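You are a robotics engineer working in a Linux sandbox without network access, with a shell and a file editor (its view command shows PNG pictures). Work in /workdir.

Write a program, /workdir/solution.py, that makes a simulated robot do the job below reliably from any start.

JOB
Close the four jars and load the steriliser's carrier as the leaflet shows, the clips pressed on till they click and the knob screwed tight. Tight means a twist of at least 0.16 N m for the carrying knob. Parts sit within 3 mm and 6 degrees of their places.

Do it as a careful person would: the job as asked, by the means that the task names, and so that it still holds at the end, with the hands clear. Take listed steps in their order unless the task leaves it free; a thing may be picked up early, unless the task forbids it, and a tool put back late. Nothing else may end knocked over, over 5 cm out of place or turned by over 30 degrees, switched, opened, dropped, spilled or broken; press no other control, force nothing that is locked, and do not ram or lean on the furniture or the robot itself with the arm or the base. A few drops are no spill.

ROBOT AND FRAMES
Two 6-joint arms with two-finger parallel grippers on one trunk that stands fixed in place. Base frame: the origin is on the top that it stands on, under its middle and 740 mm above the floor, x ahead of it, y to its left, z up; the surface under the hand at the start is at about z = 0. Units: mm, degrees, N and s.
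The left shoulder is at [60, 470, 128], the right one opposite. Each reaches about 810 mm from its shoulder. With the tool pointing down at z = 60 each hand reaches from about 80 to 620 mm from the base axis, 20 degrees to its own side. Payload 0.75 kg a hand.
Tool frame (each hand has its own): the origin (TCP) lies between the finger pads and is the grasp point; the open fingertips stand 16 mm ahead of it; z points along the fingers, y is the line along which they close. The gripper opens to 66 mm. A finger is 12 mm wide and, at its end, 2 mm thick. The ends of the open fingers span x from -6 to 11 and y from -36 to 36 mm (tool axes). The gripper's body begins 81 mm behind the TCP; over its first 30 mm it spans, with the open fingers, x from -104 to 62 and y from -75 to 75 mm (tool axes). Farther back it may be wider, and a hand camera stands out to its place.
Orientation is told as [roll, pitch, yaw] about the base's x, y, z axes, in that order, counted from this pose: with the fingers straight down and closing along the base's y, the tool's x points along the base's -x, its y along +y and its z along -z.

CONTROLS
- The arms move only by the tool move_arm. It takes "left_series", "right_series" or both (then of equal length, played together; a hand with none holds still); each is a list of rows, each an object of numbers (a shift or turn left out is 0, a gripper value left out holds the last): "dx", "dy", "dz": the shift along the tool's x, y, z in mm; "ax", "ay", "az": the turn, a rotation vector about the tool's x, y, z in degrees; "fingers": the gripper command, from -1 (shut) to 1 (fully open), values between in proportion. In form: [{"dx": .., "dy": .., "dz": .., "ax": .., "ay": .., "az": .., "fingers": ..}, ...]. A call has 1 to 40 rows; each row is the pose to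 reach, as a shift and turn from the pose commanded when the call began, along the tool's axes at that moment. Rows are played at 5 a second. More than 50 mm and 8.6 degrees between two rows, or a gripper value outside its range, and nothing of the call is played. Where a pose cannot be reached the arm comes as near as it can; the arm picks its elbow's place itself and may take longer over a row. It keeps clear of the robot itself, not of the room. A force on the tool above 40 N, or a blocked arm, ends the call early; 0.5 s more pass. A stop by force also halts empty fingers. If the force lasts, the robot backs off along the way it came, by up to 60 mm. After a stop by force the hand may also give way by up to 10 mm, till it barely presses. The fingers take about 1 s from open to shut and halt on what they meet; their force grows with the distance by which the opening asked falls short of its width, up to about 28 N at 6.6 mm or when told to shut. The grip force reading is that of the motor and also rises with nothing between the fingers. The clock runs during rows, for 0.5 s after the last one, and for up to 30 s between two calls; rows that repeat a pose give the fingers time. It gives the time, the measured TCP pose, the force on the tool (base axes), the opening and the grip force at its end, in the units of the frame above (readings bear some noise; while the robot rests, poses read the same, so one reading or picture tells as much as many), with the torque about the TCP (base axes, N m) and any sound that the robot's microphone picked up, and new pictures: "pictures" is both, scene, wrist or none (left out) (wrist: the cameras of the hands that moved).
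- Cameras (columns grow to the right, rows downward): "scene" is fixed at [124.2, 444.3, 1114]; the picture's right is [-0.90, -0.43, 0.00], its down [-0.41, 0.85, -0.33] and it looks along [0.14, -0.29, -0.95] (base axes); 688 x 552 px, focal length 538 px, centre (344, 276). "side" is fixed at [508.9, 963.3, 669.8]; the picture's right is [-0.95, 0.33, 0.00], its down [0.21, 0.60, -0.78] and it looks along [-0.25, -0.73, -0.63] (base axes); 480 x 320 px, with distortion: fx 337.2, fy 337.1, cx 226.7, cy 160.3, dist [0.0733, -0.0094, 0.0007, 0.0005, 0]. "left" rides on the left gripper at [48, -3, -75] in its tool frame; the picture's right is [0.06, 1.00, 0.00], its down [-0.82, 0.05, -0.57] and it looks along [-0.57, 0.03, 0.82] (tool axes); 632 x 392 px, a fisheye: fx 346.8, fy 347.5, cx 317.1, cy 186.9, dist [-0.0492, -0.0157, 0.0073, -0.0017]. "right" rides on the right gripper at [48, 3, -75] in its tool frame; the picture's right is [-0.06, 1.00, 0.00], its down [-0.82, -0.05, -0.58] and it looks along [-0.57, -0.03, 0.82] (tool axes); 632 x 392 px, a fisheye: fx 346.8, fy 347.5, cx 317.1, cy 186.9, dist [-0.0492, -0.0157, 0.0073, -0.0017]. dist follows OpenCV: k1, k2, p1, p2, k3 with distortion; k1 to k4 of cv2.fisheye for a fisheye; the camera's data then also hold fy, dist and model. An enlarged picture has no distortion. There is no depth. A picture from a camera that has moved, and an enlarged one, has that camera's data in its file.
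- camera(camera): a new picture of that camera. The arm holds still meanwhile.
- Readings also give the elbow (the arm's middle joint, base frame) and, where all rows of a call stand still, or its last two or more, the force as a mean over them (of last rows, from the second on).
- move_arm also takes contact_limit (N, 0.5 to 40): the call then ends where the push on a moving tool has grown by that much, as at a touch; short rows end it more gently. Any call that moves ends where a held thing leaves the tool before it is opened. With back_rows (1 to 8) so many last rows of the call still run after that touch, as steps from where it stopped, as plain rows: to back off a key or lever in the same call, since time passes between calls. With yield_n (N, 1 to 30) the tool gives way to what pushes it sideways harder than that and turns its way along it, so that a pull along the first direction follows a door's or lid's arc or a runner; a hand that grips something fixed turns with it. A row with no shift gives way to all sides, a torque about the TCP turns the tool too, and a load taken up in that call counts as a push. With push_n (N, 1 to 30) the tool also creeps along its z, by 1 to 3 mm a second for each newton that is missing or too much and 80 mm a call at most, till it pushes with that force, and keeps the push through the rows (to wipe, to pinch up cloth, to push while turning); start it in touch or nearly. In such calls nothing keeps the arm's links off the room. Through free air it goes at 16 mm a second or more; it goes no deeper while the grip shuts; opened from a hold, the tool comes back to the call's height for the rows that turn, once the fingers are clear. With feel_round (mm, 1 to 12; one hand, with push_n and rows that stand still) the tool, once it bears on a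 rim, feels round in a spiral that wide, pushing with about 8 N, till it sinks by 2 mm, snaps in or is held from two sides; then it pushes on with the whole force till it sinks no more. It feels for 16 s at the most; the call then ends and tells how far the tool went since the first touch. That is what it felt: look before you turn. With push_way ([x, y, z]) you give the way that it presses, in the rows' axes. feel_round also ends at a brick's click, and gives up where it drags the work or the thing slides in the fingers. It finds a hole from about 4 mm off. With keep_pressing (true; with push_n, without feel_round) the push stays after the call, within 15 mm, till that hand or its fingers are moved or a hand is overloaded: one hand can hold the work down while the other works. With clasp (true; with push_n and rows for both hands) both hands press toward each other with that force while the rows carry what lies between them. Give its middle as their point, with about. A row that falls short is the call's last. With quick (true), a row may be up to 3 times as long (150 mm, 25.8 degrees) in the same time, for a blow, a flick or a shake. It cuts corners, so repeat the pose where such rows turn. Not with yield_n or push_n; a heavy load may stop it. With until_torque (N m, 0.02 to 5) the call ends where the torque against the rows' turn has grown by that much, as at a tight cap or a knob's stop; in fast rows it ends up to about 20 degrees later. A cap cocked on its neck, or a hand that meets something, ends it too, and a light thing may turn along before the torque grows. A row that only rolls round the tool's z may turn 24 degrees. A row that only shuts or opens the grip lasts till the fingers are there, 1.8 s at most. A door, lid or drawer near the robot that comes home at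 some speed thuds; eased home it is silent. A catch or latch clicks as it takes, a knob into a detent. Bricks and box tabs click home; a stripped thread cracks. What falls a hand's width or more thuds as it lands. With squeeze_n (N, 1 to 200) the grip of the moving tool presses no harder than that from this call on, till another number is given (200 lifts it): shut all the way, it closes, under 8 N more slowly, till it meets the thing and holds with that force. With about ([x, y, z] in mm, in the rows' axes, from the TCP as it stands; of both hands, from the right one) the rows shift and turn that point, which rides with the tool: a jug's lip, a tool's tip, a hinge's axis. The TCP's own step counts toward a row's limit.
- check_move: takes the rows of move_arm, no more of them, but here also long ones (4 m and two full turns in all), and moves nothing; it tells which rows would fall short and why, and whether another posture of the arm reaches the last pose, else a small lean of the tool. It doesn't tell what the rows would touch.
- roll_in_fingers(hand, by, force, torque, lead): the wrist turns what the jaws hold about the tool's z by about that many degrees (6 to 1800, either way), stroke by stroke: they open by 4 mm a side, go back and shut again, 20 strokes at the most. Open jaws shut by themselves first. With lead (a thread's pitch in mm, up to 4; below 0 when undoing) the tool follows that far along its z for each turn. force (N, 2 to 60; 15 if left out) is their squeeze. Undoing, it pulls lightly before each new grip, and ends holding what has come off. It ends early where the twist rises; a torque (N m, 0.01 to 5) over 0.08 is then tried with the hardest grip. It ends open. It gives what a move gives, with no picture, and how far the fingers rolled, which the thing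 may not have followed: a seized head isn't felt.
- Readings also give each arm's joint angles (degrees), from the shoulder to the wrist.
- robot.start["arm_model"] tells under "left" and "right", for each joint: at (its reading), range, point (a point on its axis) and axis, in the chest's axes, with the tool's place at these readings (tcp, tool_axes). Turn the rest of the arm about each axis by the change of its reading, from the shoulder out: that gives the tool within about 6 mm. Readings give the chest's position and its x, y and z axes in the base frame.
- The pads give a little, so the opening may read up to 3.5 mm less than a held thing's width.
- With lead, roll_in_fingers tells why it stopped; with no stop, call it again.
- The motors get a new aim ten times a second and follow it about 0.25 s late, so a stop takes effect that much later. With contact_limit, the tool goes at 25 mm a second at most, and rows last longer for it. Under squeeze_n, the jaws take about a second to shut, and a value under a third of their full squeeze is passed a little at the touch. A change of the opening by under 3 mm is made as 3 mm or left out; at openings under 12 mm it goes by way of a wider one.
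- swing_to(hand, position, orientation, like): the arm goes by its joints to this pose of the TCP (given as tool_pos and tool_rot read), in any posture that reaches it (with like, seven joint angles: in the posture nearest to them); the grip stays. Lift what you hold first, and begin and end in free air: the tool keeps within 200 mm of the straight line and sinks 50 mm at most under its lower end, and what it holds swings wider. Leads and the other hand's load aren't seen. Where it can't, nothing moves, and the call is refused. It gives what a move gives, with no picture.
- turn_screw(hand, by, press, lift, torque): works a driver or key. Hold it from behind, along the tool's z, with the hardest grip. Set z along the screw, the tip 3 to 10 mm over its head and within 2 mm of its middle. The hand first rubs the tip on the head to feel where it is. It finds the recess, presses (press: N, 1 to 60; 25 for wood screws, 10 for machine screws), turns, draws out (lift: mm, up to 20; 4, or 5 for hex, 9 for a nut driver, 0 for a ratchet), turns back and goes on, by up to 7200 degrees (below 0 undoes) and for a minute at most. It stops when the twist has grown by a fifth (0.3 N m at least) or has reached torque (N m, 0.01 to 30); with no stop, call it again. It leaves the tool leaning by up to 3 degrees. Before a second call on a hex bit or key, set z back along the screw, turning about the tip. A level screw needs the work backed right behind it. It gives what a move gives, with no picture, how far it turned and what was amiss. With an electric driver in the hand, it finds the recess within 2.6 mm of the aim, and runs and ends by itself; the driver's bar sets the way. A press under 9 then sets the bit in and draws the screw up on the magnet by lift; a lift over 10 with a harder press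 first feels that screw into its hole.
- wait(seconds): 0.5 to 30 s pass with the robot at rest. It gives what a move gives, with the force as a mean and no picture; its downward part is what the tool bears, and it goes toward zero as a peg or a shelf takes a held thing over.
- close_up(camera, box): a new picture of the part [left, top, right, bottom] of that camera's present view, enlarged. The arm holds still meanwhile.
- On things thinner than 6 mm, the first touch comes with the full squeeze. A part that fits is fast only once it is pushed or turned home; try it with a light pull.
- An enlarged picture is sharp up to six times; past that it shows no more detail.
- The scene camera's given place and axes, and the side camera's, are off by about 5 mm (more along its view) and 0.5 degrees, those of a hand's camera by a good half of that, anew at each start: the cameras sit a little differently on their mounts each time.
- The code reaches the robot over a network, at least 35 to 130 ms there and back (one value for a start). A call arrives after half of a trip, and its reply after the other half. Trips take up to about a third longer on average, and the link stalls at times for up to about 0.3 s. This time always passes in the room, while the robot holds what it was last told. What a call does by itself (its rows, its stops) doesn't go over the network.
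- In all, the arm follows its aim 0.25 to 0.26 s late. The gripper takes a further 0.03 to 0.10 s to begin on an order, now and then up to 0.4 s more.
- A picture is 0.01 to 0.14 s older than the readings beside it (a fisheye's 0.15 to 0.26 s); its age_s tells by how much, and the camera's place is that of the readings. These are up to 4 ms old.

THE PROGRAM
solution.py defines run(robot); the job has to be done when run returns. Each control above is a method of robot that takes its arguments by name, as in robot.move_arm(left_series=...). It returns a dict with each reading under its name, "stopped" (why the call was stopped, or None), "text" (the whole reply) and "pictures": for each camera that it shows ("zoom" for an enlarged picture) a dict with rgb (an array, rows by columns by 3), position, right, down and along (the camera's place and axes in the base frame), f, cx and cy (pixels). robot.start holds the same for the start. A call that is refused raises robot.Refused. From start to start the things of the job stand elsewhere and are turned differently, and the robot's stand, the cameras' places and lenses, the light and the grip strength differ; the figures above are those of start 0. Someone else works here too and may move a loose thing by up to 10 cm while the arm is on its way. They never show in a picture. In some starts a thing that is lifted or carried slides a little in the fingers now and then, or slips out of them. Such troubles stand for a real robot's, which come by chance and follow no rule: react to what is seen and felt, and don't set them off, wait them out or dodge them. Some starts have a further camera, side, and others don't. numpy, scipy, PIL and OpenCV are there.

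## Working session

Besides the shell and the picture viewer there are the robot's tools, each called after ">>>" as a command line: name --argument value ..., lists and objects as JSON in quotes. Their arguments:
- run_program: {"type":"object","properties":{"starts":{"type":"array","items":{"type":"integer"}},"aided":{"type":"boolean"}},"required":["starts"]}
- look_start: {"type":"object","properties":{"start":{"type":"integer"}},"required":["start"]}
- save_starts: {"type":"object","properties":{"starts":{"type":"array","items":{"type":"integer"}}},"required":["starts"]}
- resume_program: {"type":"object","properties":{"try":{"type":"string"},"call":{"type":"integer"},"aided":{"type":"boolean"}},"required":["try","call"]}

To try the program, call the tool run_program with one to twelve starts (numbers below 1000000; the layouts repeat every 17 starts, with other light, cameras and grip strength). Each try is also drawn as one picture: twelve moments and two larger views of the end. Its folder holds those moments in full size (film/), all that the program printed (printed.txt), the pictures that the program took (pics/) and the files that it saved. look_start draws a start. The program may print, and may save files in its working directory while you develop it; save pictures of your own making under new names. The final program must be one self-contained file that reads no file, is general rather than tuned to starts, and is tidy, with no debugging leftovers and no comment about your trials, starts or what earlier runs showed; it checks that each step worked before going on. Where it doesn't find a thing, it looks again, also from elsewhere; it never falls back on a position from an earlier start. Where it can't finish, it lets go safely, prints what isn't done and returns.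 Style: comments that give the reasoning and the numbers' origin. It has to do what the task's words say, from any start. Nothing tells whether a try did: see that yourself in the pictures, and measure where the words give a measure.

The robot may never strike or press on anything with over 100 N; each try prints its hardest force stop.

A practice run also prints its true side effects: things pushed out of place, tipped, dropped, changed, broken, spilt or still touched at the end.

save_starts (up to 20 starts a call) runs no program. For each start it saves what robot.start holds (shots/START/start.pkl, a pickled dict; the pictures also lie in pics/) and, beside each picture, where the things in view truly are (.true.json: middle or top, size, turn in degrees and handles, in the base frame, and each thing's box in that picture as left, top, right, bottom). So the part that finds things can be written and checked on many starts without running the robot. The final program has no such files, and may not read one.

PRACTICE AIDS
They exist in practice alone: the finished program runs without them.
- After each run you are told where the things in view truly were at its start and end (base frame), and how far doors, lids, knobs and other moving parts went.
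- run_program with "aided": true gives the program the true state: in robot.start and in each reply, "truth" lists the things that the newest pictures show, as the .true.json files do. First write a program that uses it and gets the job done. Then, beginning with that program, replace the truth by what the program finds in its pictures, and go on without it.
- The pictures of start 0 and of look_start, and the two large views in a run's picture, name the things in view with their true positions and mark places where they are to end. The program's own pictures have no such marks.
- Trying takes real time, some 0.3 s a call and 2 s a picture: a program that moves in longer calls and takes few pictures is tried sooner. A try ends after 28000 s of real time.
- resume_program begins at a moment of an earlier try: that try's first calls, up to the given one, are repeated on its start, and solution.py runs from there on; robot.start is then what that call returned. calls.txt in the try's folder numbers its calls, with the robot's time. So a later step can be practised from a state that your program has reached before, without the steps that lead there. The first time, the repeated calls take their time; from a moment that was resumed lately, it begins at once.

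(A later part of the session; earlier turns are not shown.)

```bash
cd /workdir && cat src/a_geometry.py src/c_arm.py
```

```text
"""Close four preserving jars and load the steriliser's carrier.

Units are mm, degrees and N. A pose is a 4 x 4 matrix; most helpers also take stacks of poses.
The world frame is the robot's base frame, with z = 0 on the table.
"""
import contextlib
import copy
import functools
import itertools

import cv2
import numpy as np
from scipy import ndimage, optimize
from scipy.spatial.transform import Rotation


class Trouble(Exception):
    """A step did not go as planned; the caller looks again and retries."""


class Hopeless(Exception):
    """Trying again would not help."""


class Lost(Trouble):
    """A thing is not where it was thought to be."""

    def __init__(self, thing, how="is not where it was"):
        super().__init__(f"the {thing.kind.name} {how}")
        self.thing = thing


# ---------------------------------------------------------------------------------------------
# Geometry
# ---------------------------------------------------------------------------------------------

UP = np.array([0.0, 0.0, 1.0])


def turn(axis, angle):
    """The pose that turns about the axis 'x', 'y' or 'z'."""
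    angle = np.radians(angle)
    i, j = {"x": (1, 2), "y": (2, 0), "z": (0, 1)}[axis]
    pose = np.tile(np.eye(4), np.shape(angle) + (1, 1))
    pose[..., i, i] = pose[..., j, j] = np.cos(angle)
    pose[..., j, i] = np.sin(angle)
    pose[..., i, j] = -np.sin(angle)
    return pose


def shift(x=0.0, y=0.0, z=0.0):
    offset = np.stack(np.broadcast_arrays(x, y, z), -1)
    pose = np.tile(np.eye(4), offset.shape[:-1] + (1, 1))
    pose[..., :3, 3] = offset
    return pose


def to_pose(six):
    """The pose of a shift and a rotation vector, six numbers in all."""
    six = np.asarray(six, float)
    pose = shift(six[..., 0], six[..., 1], six[..., 2])
    turns = Rotation.from_rotvec(np.radians(six[..., 3:]).reshape(-1, 3)).as_matrix()
    pose[..., :3, :3] = turns.reshape(six.shape[:-1] + (3, 3))
    return pose


def to_six(pose):
    turns = Rotation.from_matrix(pose[..., :3, :3].reshape(-1, 3, 3)).as_rotvec(degrees=True)
    return np.concatenate([pose[..., :3, 3], turns.reshape(pose.shape[:-2] + (3,))], -1)


def inverse(pose):
    return np.linalg.inv(pose)


def apply(pose, points):
    """Points (n x 3) carried by a pose, or by each pose of a stack."""
    return np.asarray(points, float) @ np.swapaxes(pose[..., :3, :3], -1, -2) + pose[..., None, :3, 3]


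def nudge(pose, six):
    """The pose shifted along, and turned in place about, the axes of its parent frame."""
    step = to_pose(six)
    moved = step @ pose
    moved[..., :3, 3] = pose[..., :3, 3] + step[..., :3, 3]
    return moved


def gap(pose, start):
    """The six numbers with which nudge() takes start to pose."""
    step = pose @ inverse(start)
    step[..., :3, 3] = pose[..., :3, 3] - start[..., :3, 3]
    return to_six(step)


def length(vectors):
    return np.linalg.norm(vectors, axis=-1)


def unit(vectors):
    return vectors / (length(vectors)[..., None] + 1e-12)


def wrap(angle, period=360.0):
    return (angle + period / 2) % period - period / 2


def bearing(vector):
    return np.degrees(np.arctan2(vector[..., 1], vector[..., 0]))


def lean(pose):
    """The angle between a pose's z axis and the vertical."""
    return np.degrees(np.arccos(np.clip(pose[..., 2, 2], -1, 1)))


def grid(*axes):
    """All combinations of the given values, one in each row."""
    return np.stack(np.meshgrid(*axes, indexing="ij"), -1).reshape(-1, len(axes)).astype(float)


# ---------------------------------------------------------------------------------------------
# Arms
# ---------------------------------------------------------------------------------------------

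# Link lengths and joint ranges as robot.start["arm_model"] gives them. Joints are counted here so
# that both arms share one chain; MIRROR turns them into the left arm's readings.
SHOULDERS = {"left": shift(60, 470, 128), "right": shift(60, -470, 128)}
MIRROR = {"left": np.array([-1, 1, 1, -1, 1, -1]), "right": np.ones(6)}
ELBOW_OFFSET, UPPER_ARM, FOREARM, HAND_LENGTH = 59.55, 300.0, 300.0, 200.0
ELBOW_CRANK = np.degrees(np.arctan2(ELBOW_OFFSET, UPPER_ARM))      # the elbow's reading with the arm straight
FINGERS_DOWN = turn("y", 180)       # the tool pose that reads as roll = pitch = yaw = 0
FULL_OPENING = 66.0

# The joints are kept some degrees inside their ranges, which leaves room for the lead of the aim.
# The elbow is also kept from stretching out and the wrist from straightening, where a small move
# of the tool takes a large one of the joints.
JOINT_LOW = np.array([-165, -95, 26, -160, 14, -166])
JOINT_HIGH = np.array([165, 64, 168, 160, 120, 166])

STIFFNESS = np.array([1.5, 4.6, 4.2, 1.5, 3.0, 1.5])    # N m per degree, from pressing on the table

# Rough link masses (kg). They only give the shape of the gravity load; its effect is learnt.
UPPER_ARM_MASS, FOREARM_MASS, HAND_MASS = 0.8, 0.95, 1.1


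def chain(joints):
    """The poses of the upper arm, forearm and tool, seen from the shoulder."""
    q = np.moveaxis(np.asarray(joints, float), -1, 0)
    upper = turn("z", q[0]) @ turn("y", q[1])
    fore = upper @ shift(ELBOW_OFFSET, 0, UPPER_ARM) @ turn("y", q[2] - 90)
    wrist = fore @ shift(FOREARM) @ turn("x", q[3]) @ turn("y", q[4]) @ turn("x", q[5])
    return upper, fore, wrist @ shift(HAND_LENGTH) @ turn("y", 90)


def solve_chain(tool):
    """The joints, elbow up and wrist bent down, for tool poses seen from the shoulder.

    Out of reach the elbow comes out straight, which JOINT_LOW rules out.
    """
    wrist = tool[..., :3, 3] - HAND_LENGTH * tool[..., :3, 2]
    upper = np.hypot(ELBOW_OFFSET, UPPER_ARM)
    bend = np.arccos(np.clip((length(wrist) ** 2 - upper ** 2 - FOREARM ** 2) / (2 * upper * FOREARM), -1, 1))
    rise = (np.arctan2(length(wrist[..., :2]), wrist[..., 2])
            - np.arctan2(FOREARM * np.sin(bend), upper + FOREARM * np.cos(bend)))
    waist, shoulder, elbow = bearing(wrist), np.degrees(rise) - ELBOW_CRANK, np.degrees(bend) + ELBOW_CRANK
    rest = turn("y", 90 - shoulder - elbow) @ turn("z", -waist) @ tool @ turn("y", -90)
    hand = np.degrees([np.arctan2(rest[..., 1, 0], -rest[..., 2, 0]),
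                       np.arccos(np.clip(rest[..., 0, 0], -1, 1)),
                       np.arctan2(rest[..., 0, 1], rest[..., 0, 2])])
    return np.stack([waist, shoulder, elbow, *hand], -1)


def gravity_load(joints):
    """The torque (N m) that the arm's own weight puts on each joint."""
    upper, fore, tool = chain(joints)
    elbow, wrist = fore[..., :3, 3], tool[..., :3, 3] - HAND_LENGTH * tool[..., :3, 2]
    hand = wrist + 0.42 * HAND_LENGTH * tool[..., :3, 2]
    forearm = 0.4 * elbow + 0.6 * wrist
    on_wrist = HAND_MASS * (hand - wrist)
    on_elbow = HAND_MASS * (hand - elbow) + FOREARM_MASS * (forearm - elbow)
    on_shoulder = HAND_MASS * hand + FOREARM_MASS * forearm + UPPER_ARM_MASS * 0.7 * elbow
    pitch_axis = (fore @ turn("x", np.asarray(joints)[..., 3]))[..., :3, 1]
    levers = [(on_shoulder, upper[..., :3, 1]), (on_elbow, upper[..., :3, 1]),
              (on_wrist, fore[..., :3, 0]), (on_wrist, pitch_axis)]
    loads = [np.sum(np.cross(lever, [0, 0, -9.81e-3]) * axis, -1) for lever, axis in levers]
    return np.stack([0 * loads[0], *loads, 0 * loads[0]], -1)


def jacobian(joints):
    """The tool's shift and turn (rows) for one degree of each joint (columns)."""
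    return gap(chain(joints + 0.01 * np.eye(6))[2], chain(joints)[2]).T / 0.01


def resample(path, pace, gentle=False):
    """A path of joints in even steps of the tool, with short ones at its ends if gentle."""
    tools = chain(path)[2]
    steps = gap(tools[1:], tools[:-1])
    # A row may be 50 mm or 8.6 degrees long, so a degree counts for 5.8 mm. The drag of a nearly
    # straight elbow reads as a large force on the tool, so there its degrees count for much more.
    bend = np.radians(np.clip((path[1:, 2] + path[:-1, 2]) / 2 - ELBOW_CRANK, 12, 90))
    sizes = [length(steps[:, :3]), 5.8 * length(steps[:, 3:]), 2.5 * np.abs(np.diff(path[:, 2])) / np.sin(bend) ** 2]
    way = np.cumsum([0, *np.max(sizes, 0) + 1e-6])
    ends = [0.2, 0.55] if gentle and way[-1] > 3 * pace else []
    marks = np.cumsum([0, *ends, *np.ones(int(way[-1] / pace - 2 * sum(ends)) + 1), *ends[::-1]])
    return np.transpose([np.interp(marks / marks[-1], way / way[-1], joint) for joint in path.T])


class Lead:
    """How far each joint's aim must lie beyond the place where the joint is to come to rest.

    A soft joint hangs under its load and stops short by its friction, which grows with the load
    and depends on the side that it comes from. A Kalman filter learns these three parts, and a
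    fourth that holds only nearby, from every free move.
    """

    # Rows that are repeated scatter by this much at the tool (mm and degrees).
    SCATTER = np.array([0.8, 0.8, 1.4, 0.2, 0.2, 0.15])

    def __init__(self):
        # First guesses, from stepping each joint to and fro.
        self.weights = grid([0], [0.15] * 6, [0], [0])
        self.weights[1:3] = [-0.1, 0.3, 0.04, 0], [-0.09, 0.15, 0.04, 0]
        self.weights[3:5, 0] = -0.45, -0.25
        self.doubt = np.diag(np.tile([0.08, 0.12, 0.04, 0.1], 6) ** 2)

    @staticmethod
    def terms(joints, sides):
        load = gravity_load(joints)
        return np.stack([load, sides, sides * np.abs(load), np.ones_like(load)], -1)

    def expect(self, joints, sides):
        return np.sum(self.terms(joints, sides) * self.weights, -1)

    def learn(self, joints, sides, lead, travel, scatter=1.0):
        drift = min(0.01 + 0.003 * travel, 0.08)
        self.doubt += np.diag(np.tile([0, drift / 5, 0, drift], 6) ** 2)
        moved = sides != 0
        terms = (np.eye(6)[:, :, None] * self.terms(joints, sides)).reshape(6, 24)[moved]
        scatter = (np.linalg.pinv(jacobian(joints)) * self.SCATTER * scatter)[moved]
        noise = scatter @ scatter.T + 0.03 ** 2 * np.eye(len(scatter))
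        gain = self.doubt @ terms.T @ np.linalg.inv(terms @ self.doubt @ terms.T + noise)
        self.weights += (gain @ (lead[moved] - terms @ self.weights.ravel())).reshape(6, 4)
        self.doubt -= gain @ terms @ self.doubt


class Arm:
    """One arm with its hand camera. Joints are always those that the motors read."""

    # The readings' error, found by calibration: an offset and a flex under load (degrees per N m)
    # for each joint, then shift and turn of the shoulder and of the camera on the hand.
    OFFSET, FLEX, BASE, MOUNT = slice(0, 6), slice(6, 12), slice(12, 18), slice(18, 24)
    # What this make of arm has in common, and how far one arm may differ from that.
    USUAL = np.array([0, -0.1, 0.25, 0, 0, 0, 0, 0, -0.06, -0.08, -0.02, 0, *[0] * 12])
    SPREAD = np.array([1, 0.6, 0.6, 3, 3, 3, 0.01, 0.03, 0.07, 0.07, 0.07, 0.01,
                       10, 10, 2, 0.3, 0.3, 0.3, 3, 3, 3, 0.35, 0.35, 0.35])

    def __init__(self, robot, side):
        self.robot, self.side = robot, side
        self.lens = View(robot.start["pictures"][side])
        self.mount = inverse(self.read_pose(robot.start)) @ self.lens.pose
        self.errors = self.USUAL.copy()
        self.lead = Lead()
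        self.aim = None         # the commanded joints; None while they are not known
        self.goal = None        # the joints at which it was last to settle
        self.sides = None       # and the sense in which each of them came there
        self.heard = ""         # the sounds during its moves
        self.take(robot.start)

    # ----- where the arm is

    def read_pose(self, reply):
        pose = shift(*reply[self.side + "_tool_pos"])
        pose[:3, :3] = Rotation.from_euler("xyz", reply[self.side + "_tool_rot"], degrees=True).as_matrix()
        return pose @ FINGERS_DOWN

    def read_joints(self, pose):
        return solve_chain(inverse(SHOULDERS[self.side]) @ pose)

    def take(self, reply):
        self.reply = reply
        self.joints = self.read_joints(self.read_pose(reply))
        self.opening = reply[self.side + "_grip_width"]
        self.heard += reply.get("heard") or ""

    def links(self, joints, errors=None):
        """The true poses of the upper arm, forearm and tool for these joint readings."""
        errors = self.errors if errors is None else errors
        true = joints + errors[..., self.OFFSET] + errors[..., self.FLEX] * gravity_load(joints)
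        base = SHOULDERS[self.side] @ to_pose(errors[..., self.BASE])
        return [base @ link for link in chain(true)]

    def tool(self, joints=None):
        return self.links(self.joints if joints is None else joints)[2]

    def camera(self, joints, errors=None):
        errors = self.errors if errors is None else errors
        return self.links(joints, errors)[2] @ nudge(self.mount, errors[..., self.MOUNT])

    def solve(self, tool):
        """The joint readings at which the tool truly has this pose."""
        base = SHOULDERS[self.side] @ to_pose(self.errors[self.BASE])
        joints = solve_chain(inverse(base) @ tool) - self.errors[self.OFFSET]
        return joints - self.errors[self.FLEX] * gravity_load(joints)

    @staticmethod
    def allows(joints):
        return np.all((joints >= JOINT_LOW) & (joints <= JOINT_HIGH), -1)

    def without_fingers(self, view, opening):
        levels = [16, -20, -58]
        spans = np.transpose([*finger_outline(opening, levels), levels])
        corners = np.vstack([grid(span[:2], span[2:4], span[4:]) for span in spans])
        view = view.at(self.camera(self.joints))
        for side in (1, -1):
            view.hide(apply(self.tool(), corners * [1, side, 1]), 0.02 * view.focal[0])
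        return view

    def picture(self, points=None, margin=25):
        """An enlarged picture of these points, or else the whole view, with the fingers masked."""
        self.take(self.robot.wait(seconds=0.5))     # the picture is up to 0.26 s old
        if points is None:
            shot = self.robot.camera(camera=self.side)["pictures"][self.side]
        else:
            box = self.lens.at(self.camera(self.joints)).box_round(points, margin, 1.0)
            shot = self.robot.close_up(camera=self.side, box=box)["pictures"]["zoom"]
        return self.without_fingers(View(shot), self.opening)

    # ----- moving

    def swing(self, aim):
        """Set the joints' aims outright. Rows meet their pose only to about 1 mm; this repeats to 0.3."""
        pose = SHOULDERS[self.side] @ chain(aim)[2]
        angles = Rotation.from_matrix((pose @ FINGERS_DOWN)[:3, :3]).as_euler("xyz", degrees=True)
        like = np.insert(aim * MIRROR[self.side], 2, 0.0)
        try:
            self.take(self.robot.swing_to(hand=self.side, position=pose[:3, 3].tolist(),
                                          orientation=angles.tolist(), like=like.tolist()))
        except self.robot.Refused:
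            if self.aim is None:
                raise Trouble(f"the {self.side} arm cannot take up its aim") from None
            self.send(resample(np.array([self.aim, aim]), 6)[1:])
        self.aim = None if self.reply["stopped"] else aim
        return self.reply["stopped"]

    def anchor(self):
        """Make the commanded pose known: rows are relative to it, and a stop changes it."""
        aim = self.joints + self.lead.expect(self.joints, np.zeros(6))
        self.swing(aim)
        self.aim = aim

    def send(self, aims, fingers=None, **options):
        """Play one row for each aim. Tells why the robot stopped early, if it did."""
        tools = chain(np.vstack([self.aim, aims]))[2]
        rows = [dict(zip(("dx", "dy", "dz", "ax", "ay", "az"), row.tolist()))
                for row in to_six(inverse(tools[0]) @ tools[1:])]
        if fingers is not None:
            rows = [dict(row, fingers=fingers) for row in rows]
        try:
            self.take(self.robot.move_arm(**{self.side + "_series": rows}, **options))
        except self.robot.Refused as refusal:
            raise Trouble(f"a move of the {self.side} arm was refused: {refusal}") from None
        self.aim = None if self.reply["stopped"] else aims[-1]
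        return self.reply["stopped"]

    def follow(self, path, pace=40.0, learn=True, **options):
        """Run along a path of joints, at about pace mm a row, with each joint's lead added."""
        if self.aim is None:
            self.anchor()
        path = resample(np.vstack([self.joints, path]), pace, gentle=True)
        sides = np.zeros_like(path)
        for i in range(1, len(path)):
            # A joint that has next to no way left is not worth turning back.
            needed = np.abs(path[i - 1:] - path[i - 1]).max(0) > 0.05
            sides[i] = np.where(needed, np.sign(path[i] - path[i - 1]), sides[i - 1])
        aims = np.vstack([self.aim, (path + self.lead.expect(path, sides))[1:]])
        # Where a joint turns back its lead jumps, which can make a row too long.
        aims = np.vstack([resample(aims[i:i + 2], 47)[1:] for i in range(len(aims) - 1)] + [aims[-1]])
        # Calls are short enough for their turn to stay under half a circle.
        for part in np.array_split(aims, (len(aims) - 1) // 22 + 1):
            if self.send(part, **options):
                return self.reply["stopped"]
        if learn:
            # Only a joint that has come a fair way from one side shows its friction.
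            sides = sides[-1] * (np.abs(path[-4:] - path[-1]).max(0) > 0.25)
            self.lead.learn(self.joints, sides, self.aim - self.joints, np.abs(path[-1] - path[0]).sum())
        return None

    def go(self, path, pace=40.0):
        """Follow a path through free air."""
        stopped = self.follow(path, pace)
        if stopped:
            raise Trouble(f"the {self.side} arm was stopped: {stopped}")

    def line(self, tool):
        """The joints along the straight line from the tool's present pose to this one."""
        start = self.tool()
        return self.solve(nudge(start, np.linspace(0, 1, 9)[1:, None] * gap(tool, start)))

    def settle(self, tool, point, away, within, tries=6):
        """Bring a point that rides with the tool to its place, coming from the direction away.

        Tiny corrections are lost in the joints' friction, so each try backs every joint off by
        about half a degree and comes in afresh, with the lead learnt from the try before.
        """
        self.goal = self.solve(tool)
        back = self.solve(nudge(tool, [*(7 * away), 0, 0, 0])) - self.goal
        back[[0, 3]] = 0.4, -0.6    # waist and forearm roll, in the senses that cancel at the tool
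        back = np.copysign(np.maximum(np.abs(back), 0.4), back)
        for done in range(tries):
            for joints in (self.goal + back, self.goal):
                way = joints - self.joints
                self.sides = np.sign(way)
                self.swing(joints + self.lead.expect(joints, self.sides))
                self.check_free(self.tool(joints), point, 9)
                self.lead.learn(self.joints, self.sides * (np.abs(way) > 0.2), self.aim - self.joints,
                                np.abs(way).sum(), 0.4)
            log('  settle',self.miss(tool, point))  # DEV
            if length(self.miss(tool, point) / within) < 1 + 0.12 * done:
                break

    def check_free(self, tool, point, lag):
        if self.reply["stopped"] or length(self.miss(tool, point)) > lag:
            raise Trouble(f"the {self.side} hand has met something")

    def advance(self, tool, catch_up=False):
        """Go on from where the arm has settled. In free air it may also catch up what it lags."""
        start, self.goal = self.joints if catch_up else self.goal, self.solve(tool)
        before = self.lead.expect(start, self.sides)
        self.sides = np.where(np.abs(self.goal - start) > 0.15, np.sign(self.goal - start), self.sides)
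        return self.swing(self.aim + self.goal - start + self.lead.expect(self.goal, self.sides) - before)

    def bear_down(self, force):
        """Add this much (N) to the downward push. Only aiming lower would push outward as well."""
        torques = -force * jacobian(self.joints)[2] * np.degrees(1e-3)
        return self.swing(self.aim + torques / STIFFNESS)

    def roll(self, by, pace, **options):
        """Turn the last joint alone, by pace degrees a row."""
        angles = np.linspace(0, by, int(abs(by) / pace) + 2)[1:]
        return self.send(self.aim + angles[:, None] * np.eye(6)[5], **options)

    def miss(self, tool, point):
        """How far a point that rides with the tool is from where this pose would have it."""
        return (apply(self.tool(), [point]) - apply(tool, [point]))[0]

    def set_fingers(self, opening, squeeze=200):
        if self.aim is None:
            self.anchor()
        self.send(np.tile(self.aim, (3, 1)), float(2 * opening / FULL_OPENING - 1), squeeze_n=squeeze)
```

```bash
cd /workdir && cat src/b_camera.py src/d_room.py src/e_edges.py
```

```text
# ---------------------------------------------------------------------------------------------
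# Cameras
# ---------------------------------------------------------------------------------------------

class View:
    """One picture with its lens and its pose (x right, y down, z along the view)."""

    def __init__(self, picture):
        self.rgb = np.ascontiguousarray(picture["rgb"])
        self.pose = shift(*picture["position"])
        axes = np.transpose([picture["right"], picture["down"], picture["along"]])
        self.pose[:3, :3] = Rotation.from_matrix(axes).as_matrix()
        self.focal = np.array([picture["f"], picture.get("fy", picture["f"])], float)
        self.centre = np.array([picture["cx"], picture["cy"]], float)
        self.fisheye = picture["dist"] if picture.get("model") == "fisheye" else None
        self.hidden = np.zeros(self.rgb.shape[:2], bool)    # pixels that show the robot itself
        self.layers = {}

    def layer(self, name, make):
        """An image worked out from the picture, made only once."""
        if name not in self.layers:
            self.layers[name] = make()
        return self.layers[name]

    @property
    def colours(self):
        return self.layer("colours", lambda: self.rgb.astype(np.float32))

    @property
    def eye(self):
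        return self.pose[:3, 3]

    @property
    def size(self):
        return np.array(self.rgb.shape[1::-1])

    def at(self, pose):
        """The same picture, taken to have been shot from another pose."""
        other = copy.copy(self)
        other.pose, other.layers = pose, dict(self.layers)
        return other

    def scale(self, pose):
        """Pixels per mm at this place."""
        return self.focal[0] / length(pose[:3, 3] - self.eye)

    def bend(self, angle):
        """The fisheye's radius, in focal lengths, for a ray at this angle (radians)."""
        return angle * np.polyval([*self.fisheye[::-1], 1.0], angle * angle)

    def pixels(self, points):
        local = (np.asarray(points, float) - self.eye) @ self.pose[:3, :3]
        if self.fisheye is None:
            flat = local[..., :2] / np.maximum(local[..., 2:], 1e-3)
        else:
            # The lens polynomial holds only a little beyond the picture's corners (1.15 rad).
            angle = np.arctan2(length(local[..., :2]), local[..., 2])
            radius = np.where(angle < 1.3, self.bend(angle), angle)
            flat = unit(local[..., :2]) * radius[..., None]
        return flat * self.focal + self.centre

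    def rays(self, pixels):
        flat = (np.asarray(pixels, float) - self.centre) / self.focal
        if self.fisheye is not None:
            radius = angle = length(flat)[..., None] + 1e-9
            for _ in range(8):
                angle = angle * radius / self.bend(angle)
            flat = unit(flat) * np.tan(angle)
        return unit(np.concatenate([flat, np.ones_like(flat[..., :1])], -1)) @ self.pose[:3, :3].T

    def on_level(self, pixels, height):
        """Where the rays of these pixels meet the level plane at this height."""
        rays = self.rays(pixels)
        return self.eye + rays * (height - self.eye[2]) / np.minimum(rays[..., 2:], -1e-3)

    def shows(self, pixels, border=3):
        """Which pixels lie in the picture and not on the robot."""
        inside = np.all((pixels >= border) & (pixels < self.size - 1 - border), -1)
        return inside & ~self.sample(self.hidden, pixels)

    def sample(self, image, pixels):
        cells = np.clip(np.rint(pixels), 0, self.size - 1).astype(int)
        return image[cells[..., 1], cells[..., 0]]

    def hide(self, points, margin):
        """Mark the convex hull of these points, widened by margin pixels, as robot."""
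        hull = cv2.convexHull(np.clip(self.pixels(points), -2e4, 2e4).astype(np.int32))
        mask = self.hidden.astype(np.uint8)
        cv2.fillConvexPoly(mask, hull, 1)
        cv2.polylines(mask, [hull], True, 1, max(1, int(2 * margin)))
        self.hidden = mask > 0

    def box_round(self, points, margin, aspect):
        """A close-up box of this width-to-height ratio that holds the points, as far as it can."""
        pixels = np.clip(self.pixels(points), 0, self.size)
        low, high = pixels.min(0) - margin, pixels.max(0) + margin
        # Enlarging more than six times shows no more detail.
        width = max(high[0] - low[0], (high[1] - low[1]) * aspect, self.size[0] / 6)
        span = np.minimum([width, width / aspect], self.size)
        low = np.clip((low + high - span) / 2, 0, self.size - span)
        return [int(v) for v in (*low, *(low + span))]


# ---------------------------------------------------------------------------------------------
# Keeping clear of things
# ---------------------------------------------------------------------------------------------

def block(x, y, top, radius=0.0, half=(0.0, 0.0), yaw=0.0):
    """An obstacle that stands on the table: a rectangle widened by a radius, up to a height."""
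    return np.array([x, y, yaw, *half, radius, top], float)


# The trunk's pole and foot and the arms' feet, measured in the scene pictures.
ROBOT_BLOCKS = [block(0, 0, 1200, 25), block(0, 0, 60, 55)] + [
    part for y in (470, -470) for part in (block(60, y, 25, 105), block(60, y, 165, 65))]


def finger_outline(opening, levels):
    """For each level (tool z) the finger's span in x and its inner and outer y.

    Measured in close-ups that one hand took of the other: the fingers are wedges whose inner
    faces part by 4 degrees toward the hand.
    """
    half = opening / 2
    return (np.interp(levels, [-58, -40, 16], [-26, -18.7, -1.7]),
            np.interp(levels, [-58, -20, 16], [29, 16, 8.2]),
            half + np.interp(levels, [-80, 16], [7, 0]),
            half + np.interp(levels, [-60, -20, 16], [28, 15.2, 1.85]))


def hand_balls(opening):
    """Balls (x, y, z, radius) in the tool frame that cover the hand, margin included.

    The margin grows from the fingertips, which the hand camera guides, to the hand's body.
    """
    levels = np.array([16, 9, 0, -10, -22, -34, -46, -58, -70])
    balls = [grid(np.linspace(left, right, 3 if z > -5 else 5), [-outer, -inner, inner, outer], z,
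                  np.interp(z, [-58, 16], [3.5, 0.8]))
             for z, left, right, inner, outer in zip(levels, *finger_outline(opening, levels))]
    balls += [grid([-18, 0, 18], np.linspace(-66, 66, 9), [-92], [15]),        # the fingers' rail
              grid([34, 50], [0], [-85], [17]),                                # the camera
              grid([-101, -88, -72], [-11, 11], [-110, -132], [18]),           # the box opposite it
              grid([0], [0], [-135, -165, -200], [48])]                        # motor and wrist
    return np.vstack(balls)


def carried(pose, balls):
    """Balls taken along by a pose, or by each pose of a stack."""
    centres = apply(pose, balls[:, :3])
    return np.concatenate([centres, np.broadcast_to(balls[:, 3:], centres.shape[:-1] + (1,))], -1)


def beside(x, y, obstacle):
    """How far these places are from a block, seen from above; below 0 inside it."""
    middle_x, middle_y, yaw, half_x, half_y, rounding, _ = obstacle
    cos, sin = np.cos(np.radians(yaw)), np.sin(np.radians(yaw))
    u = np.abs(cos * (x - middle_x) + sin * (y - middle_y)) - half_x
    v = np.abs(cos * (y - middle_y) - sin * (x - middle_x)) - half_y
    return np.hypot(np.maximum(u, 0), np.maximum(v, 0)) + np.minimum(np.maximum(u, v), 0) - rounding


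def clearance(balls, blocks, enough=40.0):
    """The least gap between each set of balls and the blocks or the table, up to enough."""
    x, y, z, radius = np.moveaxis(balls, -1, 0)
    gaps = np.minimum(z - radius, enough)
    for obstacle in blocks:
        middle_x, middle_y, _, half_x, half_y, rounding, top = obstacle
        span = np.hypot(half_x, half_y) + rounding + enough + radius.max(initial=0)
        if x.size and x.min() - span < middle_x < x.max() + span and y.min() - span < middle_y < y.max() + span:
            near = (z - radius < top + enough) & (np.abs(x - middle_x) < span) & (np.abs(y - middle_y) < span)
            aside, above = beside(x[near], y[near], obstacle), z[near] - top
            outside = np.hypot(np.maximum(aside, 0), np.maximum(above, 0))
            gaps[near] = np.minimum(gaps[near], outside + np.minimum(np.maximum(aside, above), 0) - radius[near])
    return gaps.min(-1)


def arm_clearance(arm, joints, balls, blocks, enough=40.0):
    """The clearance of the forearm, and of balls that ride with the tool, at each posture."""
    _, fore, tool = arm.links(joints)
    forearm = grid(np.linspace(0, 270, 10), [0], [0], [38])
    return clearance(np.concatenate([carried(tool, balls), carried(fore, forearm)], -2), blocks, enough)


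def travel(joints):
    """The length of a joint move, in steps of 2 degrees of the arm or 6 of the wrist."""
    return np.max(np.abs(joints) / [2, 2, 2, 6, 6, 6], -1)


def between(*postures):
    return np.vstack([np.linspace(a, b, int(travel(b - a)) + 2)[1:] for a, b in zip(postures, postures[1:])])


def lowest(tool, balls):
    return np.min(apply(tool, balls[:, :3])[..., 2] - balls[:, 3], -1)


def ways_out(arm, joints, balls):
    """The posture itself, and others that are lifted to various heights, drawn in and swung aside."""
    height, reach, aside = grid([110, 175, 225, 280], [600, 380], [0, -8, 8]).T
    tool = arm.tool(joints)
    rise = np.maximum(height - lowest(tool, balls), 0)
    wrist = tool[:3, 3] - HAND_LENGTH * tool[:3, 2] - SHOULDERS[arm.side][:3, 3]
    room = np.minimum(reach, np.sqrt(np.maximum(595 ** 2 - (wrist[2] + rise) ** 2, 1)))     # 595: the elbow's limit
    pull = wrist[:2, None] * (np.minimum(1, room / length(wrist[:2])) - 1)
    lifted = arm.solve(shift(*pull, rise) @ tool)
    lifted[np.abs(lifted - joints)[:, [3, 5]].max(1) > 60, 3:] = joints[3:]     # rather than flip the wrist
    lifted[:, 0] += aside
    # A stretched arm cannot rise without drawing in, unless it lets the hand tip up with it.
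    tipped = joints - grid([0], [7, 14, 24], [0, -8], [0], [0], [0])
    return np.vstack([joints, np.clip([*lifted, *tipped], JOINT_LOW, JOINT_HIGH)])


def route(arm, goal, balls, blocks):
    """A path to the goal posture: straight if that is free, else up, across and down."""
    ends = np.array([arm.joints, goal])
    tips, floors, gaps = arm.tool(ends)[:, :3, 3], lowest(arm.tool(ends), balls), arm_clearance(arm, ends, balls, blocks)

    def risk(path):
        # On the way the arm trails its path by a centimetre or two, so it needs 28 mm, and it stays
        # above a jar's height in case one has been moved. Near the ends it only has to gain room.
        tools = arm.tool(path)
        far = length(tools[..., None, :3, 3] - tips)
        need = np.minimum(28, np.min(gaps + 0.15 * far, -1) - 1)
        short = (need - arm_clearance(arm, path, balls, blocks)) / np.maximum(need, 2)
        low = np.minimum(95, np.min(floors + 0.6 * far, -1) - 25) - lowest(tools, balls)
        return np.where(short.max(-1) < 0.7, 60 * short.max(-1).clip(0) + low.max(-1).clip(0), np.inf)

    if risk(between(*ends)) == 0:
        return between(*ends)
    outs, ins = (ways_out(arm, end, balls) for end in ends)
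    out_costs, in_costs = (travel(ways - end) + risk(np.linspace(end, ways, 16, axis=1))
                           for end, ways in zip(ends, (outs, ins)))
    bounds = out_costs[:, None] + travel(outs[:, None] - ins) + in_costs
    best, least = None, np.inf
    for i, j in zip(*np.unravel_index(np.argsort(bounds, None), bounds.shape)):
        if bounds[i, j] >= least:
            break
        cost = bounds[i, j] + risk(between(outs[i], ins[j]))
        if cost < least:
            best, least = between(ends[0], outs[i], ins[j], goal), cost
    if best is None:
        raise Trouble(f"no free way for the {arm.side} arm")
    return best


# ---------------------------------------------------------------------------------------------
# Finding a shape's pose by its edges
# ---------------------------------------------------------------------------------------------
# A shape is a table of samples along its edges. A row holds the point, the edge's direction, the
# normals of the two faces that meet there, and how much the sample counts when none, one or both
# of these faces look at the camera.
POINT, ALONG, FACE_A, FACE_B, COUNTS = (slice(i, i + 3) for i in range(0, 15, 3))
SHARP, SOFT, OUTLINE, HOLLOW, GLASS, UNSEEN = (
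    (0, 1, 1), (0, 1, 0.4), (0, 1, 0), (0, 0, 0.5), (0.4, 1, 0.7), (0, 0, 0))


def edge(start, end, face_a, face_b, counts, step=2.5):
    start, end = np.array(start, float), np.array(end, float)
    parts = max(1, round(length(end - start) / step))
    return np.array([[*(start + (end - start) * (i + 0.5) / parts), *unit(end - start), *face_a, *face_b, *counts]
                     for i in range(parts)])


def moved(pose, edges):
    """The samples carried by a pose, or a copy of them for each pose of a stack."""
    vectors = edges[:, :12].reshape(-1, 3) @ np.swapaxes(pose[..., :3, :3], -1, -2)
    vectors[..., ::4, :] += pose[..., None, :3, 3]
    vectors = vectors.reshape(-1, 12)
    return np.hstack([vectors, np.tile(edges[:, COUNTS], (len(vectors) // len(edges), 1))])


def lathe(*profile, step=2.5):
    """A round body; its profile of (radius, height, counts) runs up the outside and down the inside."""
    corners = np.array([[radius, 0, height] for radius, height, _ in profile], float)
    faces = unit(np.cross([0, 1, 0], np.diff(corners, axis=0)))
    edges = []
    for corner, (_, _, counts), below, above in zip(corners[1:], profile[1:], faces, faces[1:]):
        if any(counts):
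            angles = np.linspace(0, 360, max(16, round(2 * np.pi * corner[0] / step)), endpoint=False)
            edges.append(moved(turn("z", angles), np.array([[*corner, 0, 1, 0, *below, *above, *counts]])))
    # A smooth side has an edge only where it turns away from the camera.
    for start, end, face, (_, _, counts) in zip(corners, corners[1:], faces, profile[1:]):
        if face[0] > 0.7 and length(end - start) > 3 and any(counts):
            halves = apply(turn("z", [-5, 5]), [face])[:, 0]
            edges.append(moved(turn("z", np.arange(0, 360, 10)), edge(start, end, *halves, OUTLINE, step)))
    return np.vstack(edges)


def prism(corners, low, high, counts=SHARP, step=2.5):
    """A polygon, given anticlockwise, drawn out from one height to another."""
    corners = np.array(corners, float)
    ahead = np.roll(corners, -1, 0)
    faces = unit(np.cross(np.pad(ahead - corners, [(0, 0), (0, 1)]), [0, 0, 1]))
    edges = []
    for a, b, face, before in zip(corners, ahead, faces, np.roll(faces, 1, 0)):
        edges += [edge([*a, z], [*b, z], face, [0, 0, up], counts, step) for z, up in ((low, -1), (high, 1))]
        bend = np.cross(before, face)[2]
        edges.append(edge([*a, low], [*a, high], before, face,
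                          counts if bend > 0.5 else OUTLINE if bend > 0 else HOLLOW if bend < -0.5 else UNSEEN, step))
    return np.vstack(edges)


def cuboid(left, right, front, back, low, high, counts=SHARP, step=2.5):
    return prism([(left, front), (right, front), (right, back), (left, back)], low, high, counts, step)


def unobstructed(points, eye, pillars):
    """Which points the eye sees past these upright cylinders (x, y, radius, top)."""
    free = np.ones(len(points), bool)
    sight = eye - points
    for x, y, radius, top in pillars:
        offset = [x, y] - points[:, :2]
        below_top = np.clip((top - points[:, 2]) / np.maximum(sight[:, 2], 1e-6), 0, 1)
        nearest = np.clip(np.sum(offset * sight[:, :2], 1) / (length(sight[:, :2]) ** 2 + 1e-6), 0, below_top)
        free &= (below_top == 0) | (length(offset - nearest[:, None] * sight[:, :2]) > radius)
    return free


class Shape:
    """The edges of a thing. With a tone, a measure of its colour, only rises of that tone count."""

    def __init__(self, *edges, tone=None):
        self.edges = np.vstack(edges)
        self.tone = tone

    def outline(self, view, pose, pillars=()):
        """The samples that face the camera, how much each counts, and which of them nothing hides."""
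        sight = apply(inverse(pose), [view.eye]) - self.edges[:, POINT]
        facing = sum(np.sum(sight * self.edges[:, face], 1) > 0 for face in (FACE_A, FACE_B))
        counts = np.choose(facing, self.edges[:, COUNTS].T)
        edges, counts = self.edges[counts > 0], counts[counts > 0]
        points = apply(pose, edges[:, POINT])
        return edges, counts, view.shows(view.pixels(points)) & unobstructed(points, view.eye, pillars)

    def image(self, view):
        return view.layer(self.tone, lambda: cv2.GaussianBlur(
            view.colours if self.tone is None else self.tone(view.colours).astype(np.float32), (0, 0), 0.6))


def project(view, poses, edges):
    """Each sample's pixel, and the direction in the picture that leads out across its edge."""
    pixels, ahead, outward = (view.pixels(apply(poses, edges[:, POINT] + 0.1 * way))
                              for way in (0, edges[:, ALONG], edges[:, FACE_A] + edges[:, FACE_B]))
    across = unit(ahead - pixels)[..., ::-1] * [1, -1]
    return pixels, across * np.copysign(1, np.sum(across * (outward - pixels), -1))[..., None]


def nearest_edges(image, pixels, across, width):
    """How far across each sample the likeliest edge lies (pixels), and how steep it is."""
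    steps = np.arange(-round(5 * width) - 3, round(5 * width) + 4) / 2
    aside = np.array([-1.5, 0, 1.5])[:, None, None, None] * (across[:, None, ::-1] * [1, -1])
    places = (pixels[:, None] + steps[:, None] * across[:, None] + aside).astype(np.float32)
    strips = [cv2.remap(image, strip, None, cv2.INTER_CUBIC, borderMode=cv2.BORDER_REPLICATE) for strip in places]
    profile = sum(strips) / 3
    slope, lengthwise = profile[:, :-2] - profile[:, 2:], (strips[2] - strips[0])[:, 1:-1] / 3
    slope, lengthwise = ((length(slope), length(lengthwise)) if image.ndim == 3
                         else (np.maximum(slope, 0), np.abs(lengthwise)))
    slope = np.sqrt(np.maximum(slope ** 2 - (2 * lengthwise) ** 2, 0))     # drops edges over 27 degrees askew
    before, here, after = slope[:, :-2], slope[:, 1:-1], slope[:, 2:]
    peaks = np.sqrt(here) * ((here > before) & (here >= after)) * np.exp(-0.5 * (steps[2:-2] / width) ** 2)
    best = np.arange(len(pixels)), peaks.argmax(1)
    between_steps = 0.25 * (before - after)[best] / np.minimum((before + after - 2 * here)[best], -1e-6)
    return steps[2:-2][best[1]] + np.clip(between_steps, -0.25, 0.25), here[best] * (peaks[best] > 0)


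class Fit:
    """The pose, close to a first guess, at which a shape's edges lie on those in the views.

    doubt holds the guess's six standard deviations, or, in columns, the ways in which it may be
    wrong. score is the share of the samples in sight that lie on an edge; seen is the share of all
    samples that are in sight; weight is the inverse covariance that the pictures alone give;
    change is how far the edges lie from those of the guess, in pixels.
    """

    FAINT, CLEAR = 1.2, 6.0     # steepness (grey levels per pixel) of picture noise and of a sure edge
    SCATTER = 0.1               # pixels; what is left of the errors when all samples are averaged

    def __init__(self, shape, views, guess, doubt, start=None, widths=(3, 2, 1.4, 1, 1), pillars=()):
        modes = np.diag(doubt) if np.ndim(doubt) == 1 else doubt
        self.pose = guess if start is None else start
        amounts = np.linalg.lstsq(modes, gap(self.pose, guess), rcond=None)[0]
        for width in widths:
            slopes, misses, steep, counts, total = map(np.concatenate, zip(
                *(self.compare(shape, view, width, pillars) for view in views)))
            sure = np.clip((steep - self.FAINT) / (self.CLEAR - self.FAINT), 0, 1) ** 0.5
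            step = np.zeros(len(amounts))
            for _ in range(4):
                left = misses - slopes @ modes @ step
                weights = counts * sure / (1 + (2 * left / width) ** 2) / (total.mean() * (width * self.SCATTER) ** 2)
                self.weight = slopes.T * weights @ slopes
                step = np.linalg.solve(modes.T @ self.weight @ modes + np.eye(len(step)),
                                       modes.T @ (slopes.T @ (weights * misses)) - amounts)
            amounts += step
            self.pose = nudge(guess, modes @ amounts)
        self.score = np.sum(counts * sure * np.exp(-0.5 * (left / widths[-1]) ** 2)) / max(counts.sum(), 1e-6)
        self.seen = counts.sum() / total.sum()
        self.change = np.sqrt(np.sum(weights * (slopes @ modes @ amounts) ** 2) / max(weights.sum(), 1e-9))

    def compare(self, shape, view, width, pillars):
        edges, counts, free = shape.outline(view, self.pose, pillars)
        pixels, across = project(view, self.pose, edges)
        nudged = view.pixels(apply(nudge(self.pose, 0.01 * np.eye(6)), edges[:, POINT]))
        slopes = np.sum((nudged - pixels) * across, -1).T / 0.01
        misses, steep = nearest_edges(shape.image(view), np.clip(pixels, -9, 9999), across, width)
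        return slopes, misses, steep, counts * free, [counts.sum()]


def edge_field(image, hidden, blur):
    """At each pixel, the edges nearby as a vector; colour edges have no sign, so their angle is doubled."""
    image = cv2.GaussianBlur(image, (0, 0), max(0.5, blur / 3))
    right, down = (cv2.Sobel(image, cv2.CV_32F, *order, scale=max(1, blur / 2) / 8) for order in ((1, 0), (0, 1)))
    if image.ndim == 3:
        dot = functools.partial(np.einsum, "ijk,ijk->ij")
        field = np.dstack([dot(right, right) - dot(down, down), 2 * dot(right, down)])
        field /= length(field)[..., None] + (0.6 * Fit.CLEAR) ** 2
    else:
        field = -np.dstack([right, down])
        field /= length(field)[..., None] + Fit.CLEAR
    return cv2.GaussianBlur(field * ~hidden[..., None], (0, 0), blur)


def scan(shape, view, guesses, shifts, step, keep, pillars):
    """Try each guess at each shift, which lie step mm apart, and give the best few poses."""
    blur = max(1.0, round(1.1 * step * view.scale(guesses[0])) / 2)
    image, origins = shape.image(view), np.array(guesses)[:, :3, 3]
    reach = length(shape.edges[:, POINT]).max() + length(shifts).max() + 4 * step
    bounds = view.pixels(grid(*np.linspace(origins.min(0) - reach, origins.max(0) + reach, 3).T))
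    low, high = np.clip(bounds.min(0), 0, view.size - 8).astype(int), np.clip(bounds.max(0), 0, view.size).astype(int) + 8
    window = np.s_[low[1]:high[1], low[0]:high[0]]
    field = edge_field(image[window], view.hidden[window], blur)
    scores = []
    for guess in guesses:
        edges, counts, _ = shape.outline(view, guess)
        few = np.random.default_rng(0).permutation(len(edges))[:220]
        points = apply(guess, edges[few, POINT])
        counts = counts[few] * unobstructed(points, view.eye, pillars) / counts[few].sum()
        right, down = project(view, guess, edges[few])[1].T
        expected = [right * right - down * down, 2 * right * down] if image.ndim == 3 else [right, down]
        places = (view.pixels(points + shifts[:, None]) - low).astype(np.float32)
        found = cv2.remap(field, places, None, cv2.INTER_LINEAR)
        scores.append(found.reshape(len(shifts), -1) @ (np.transpose(expected) * counts[:, None]).ravel())
    poses = (shift(*shifts.T) @ np.array(guesses)[:, None]).reshape(-1, 4, 4)
    order = np.argsort(-np.ravel(scores))[:400]
    marks = apply(poses[order], shape.edges[::len(shape.edges) // 12, POINT])
    best = []
    for i in range(len(order)):
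        if len(best) < keep and all(length(marks[i] - marks[j]).max() > 2.1 * step for j in best):
            best.append(i)
    return poses[order[best]]


def locate(shape, view, guesses, doubt, spread, step, plane=np.eye(3), keep=3, pillars=(), centred=False):
    """The best fit within spread mm of the guesses, along the first two columns of plane.

    The doubt is counted from the first guess if centred, else from each pose that the scan finds.
    """
    span = np.arange(-round(spread / step), round(spread / step) + 1) * step
    scale = view.scale(guesses[0])
    last = max(1.0, 0.3 * scale)    # the shapes are true to about 0.3 mm
    widths = [*np.geomspace(max(0.8 * step * scale, 2 * last), last, 5), last]
    fits = [Fit(shape, [view], guesses[0] if centred else start, doubt, start, widths, pillars)
            for start in scan(shape, view, guesses, grid(span, span, [0]) @ plane.T, step, keep, pillars)]
    return max(fits, key=lambda fit: fit.score)


def about(point, pose, doubt):
    """The ways in which a pose may be wrong, if it turns about this point and not its origin."""
    return gap(shift(*point) @ to_pose(0.01 * np.diag(doubt)) @ shift(*-np.asarray(point)) @ pose, pose).T / 0.01
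```

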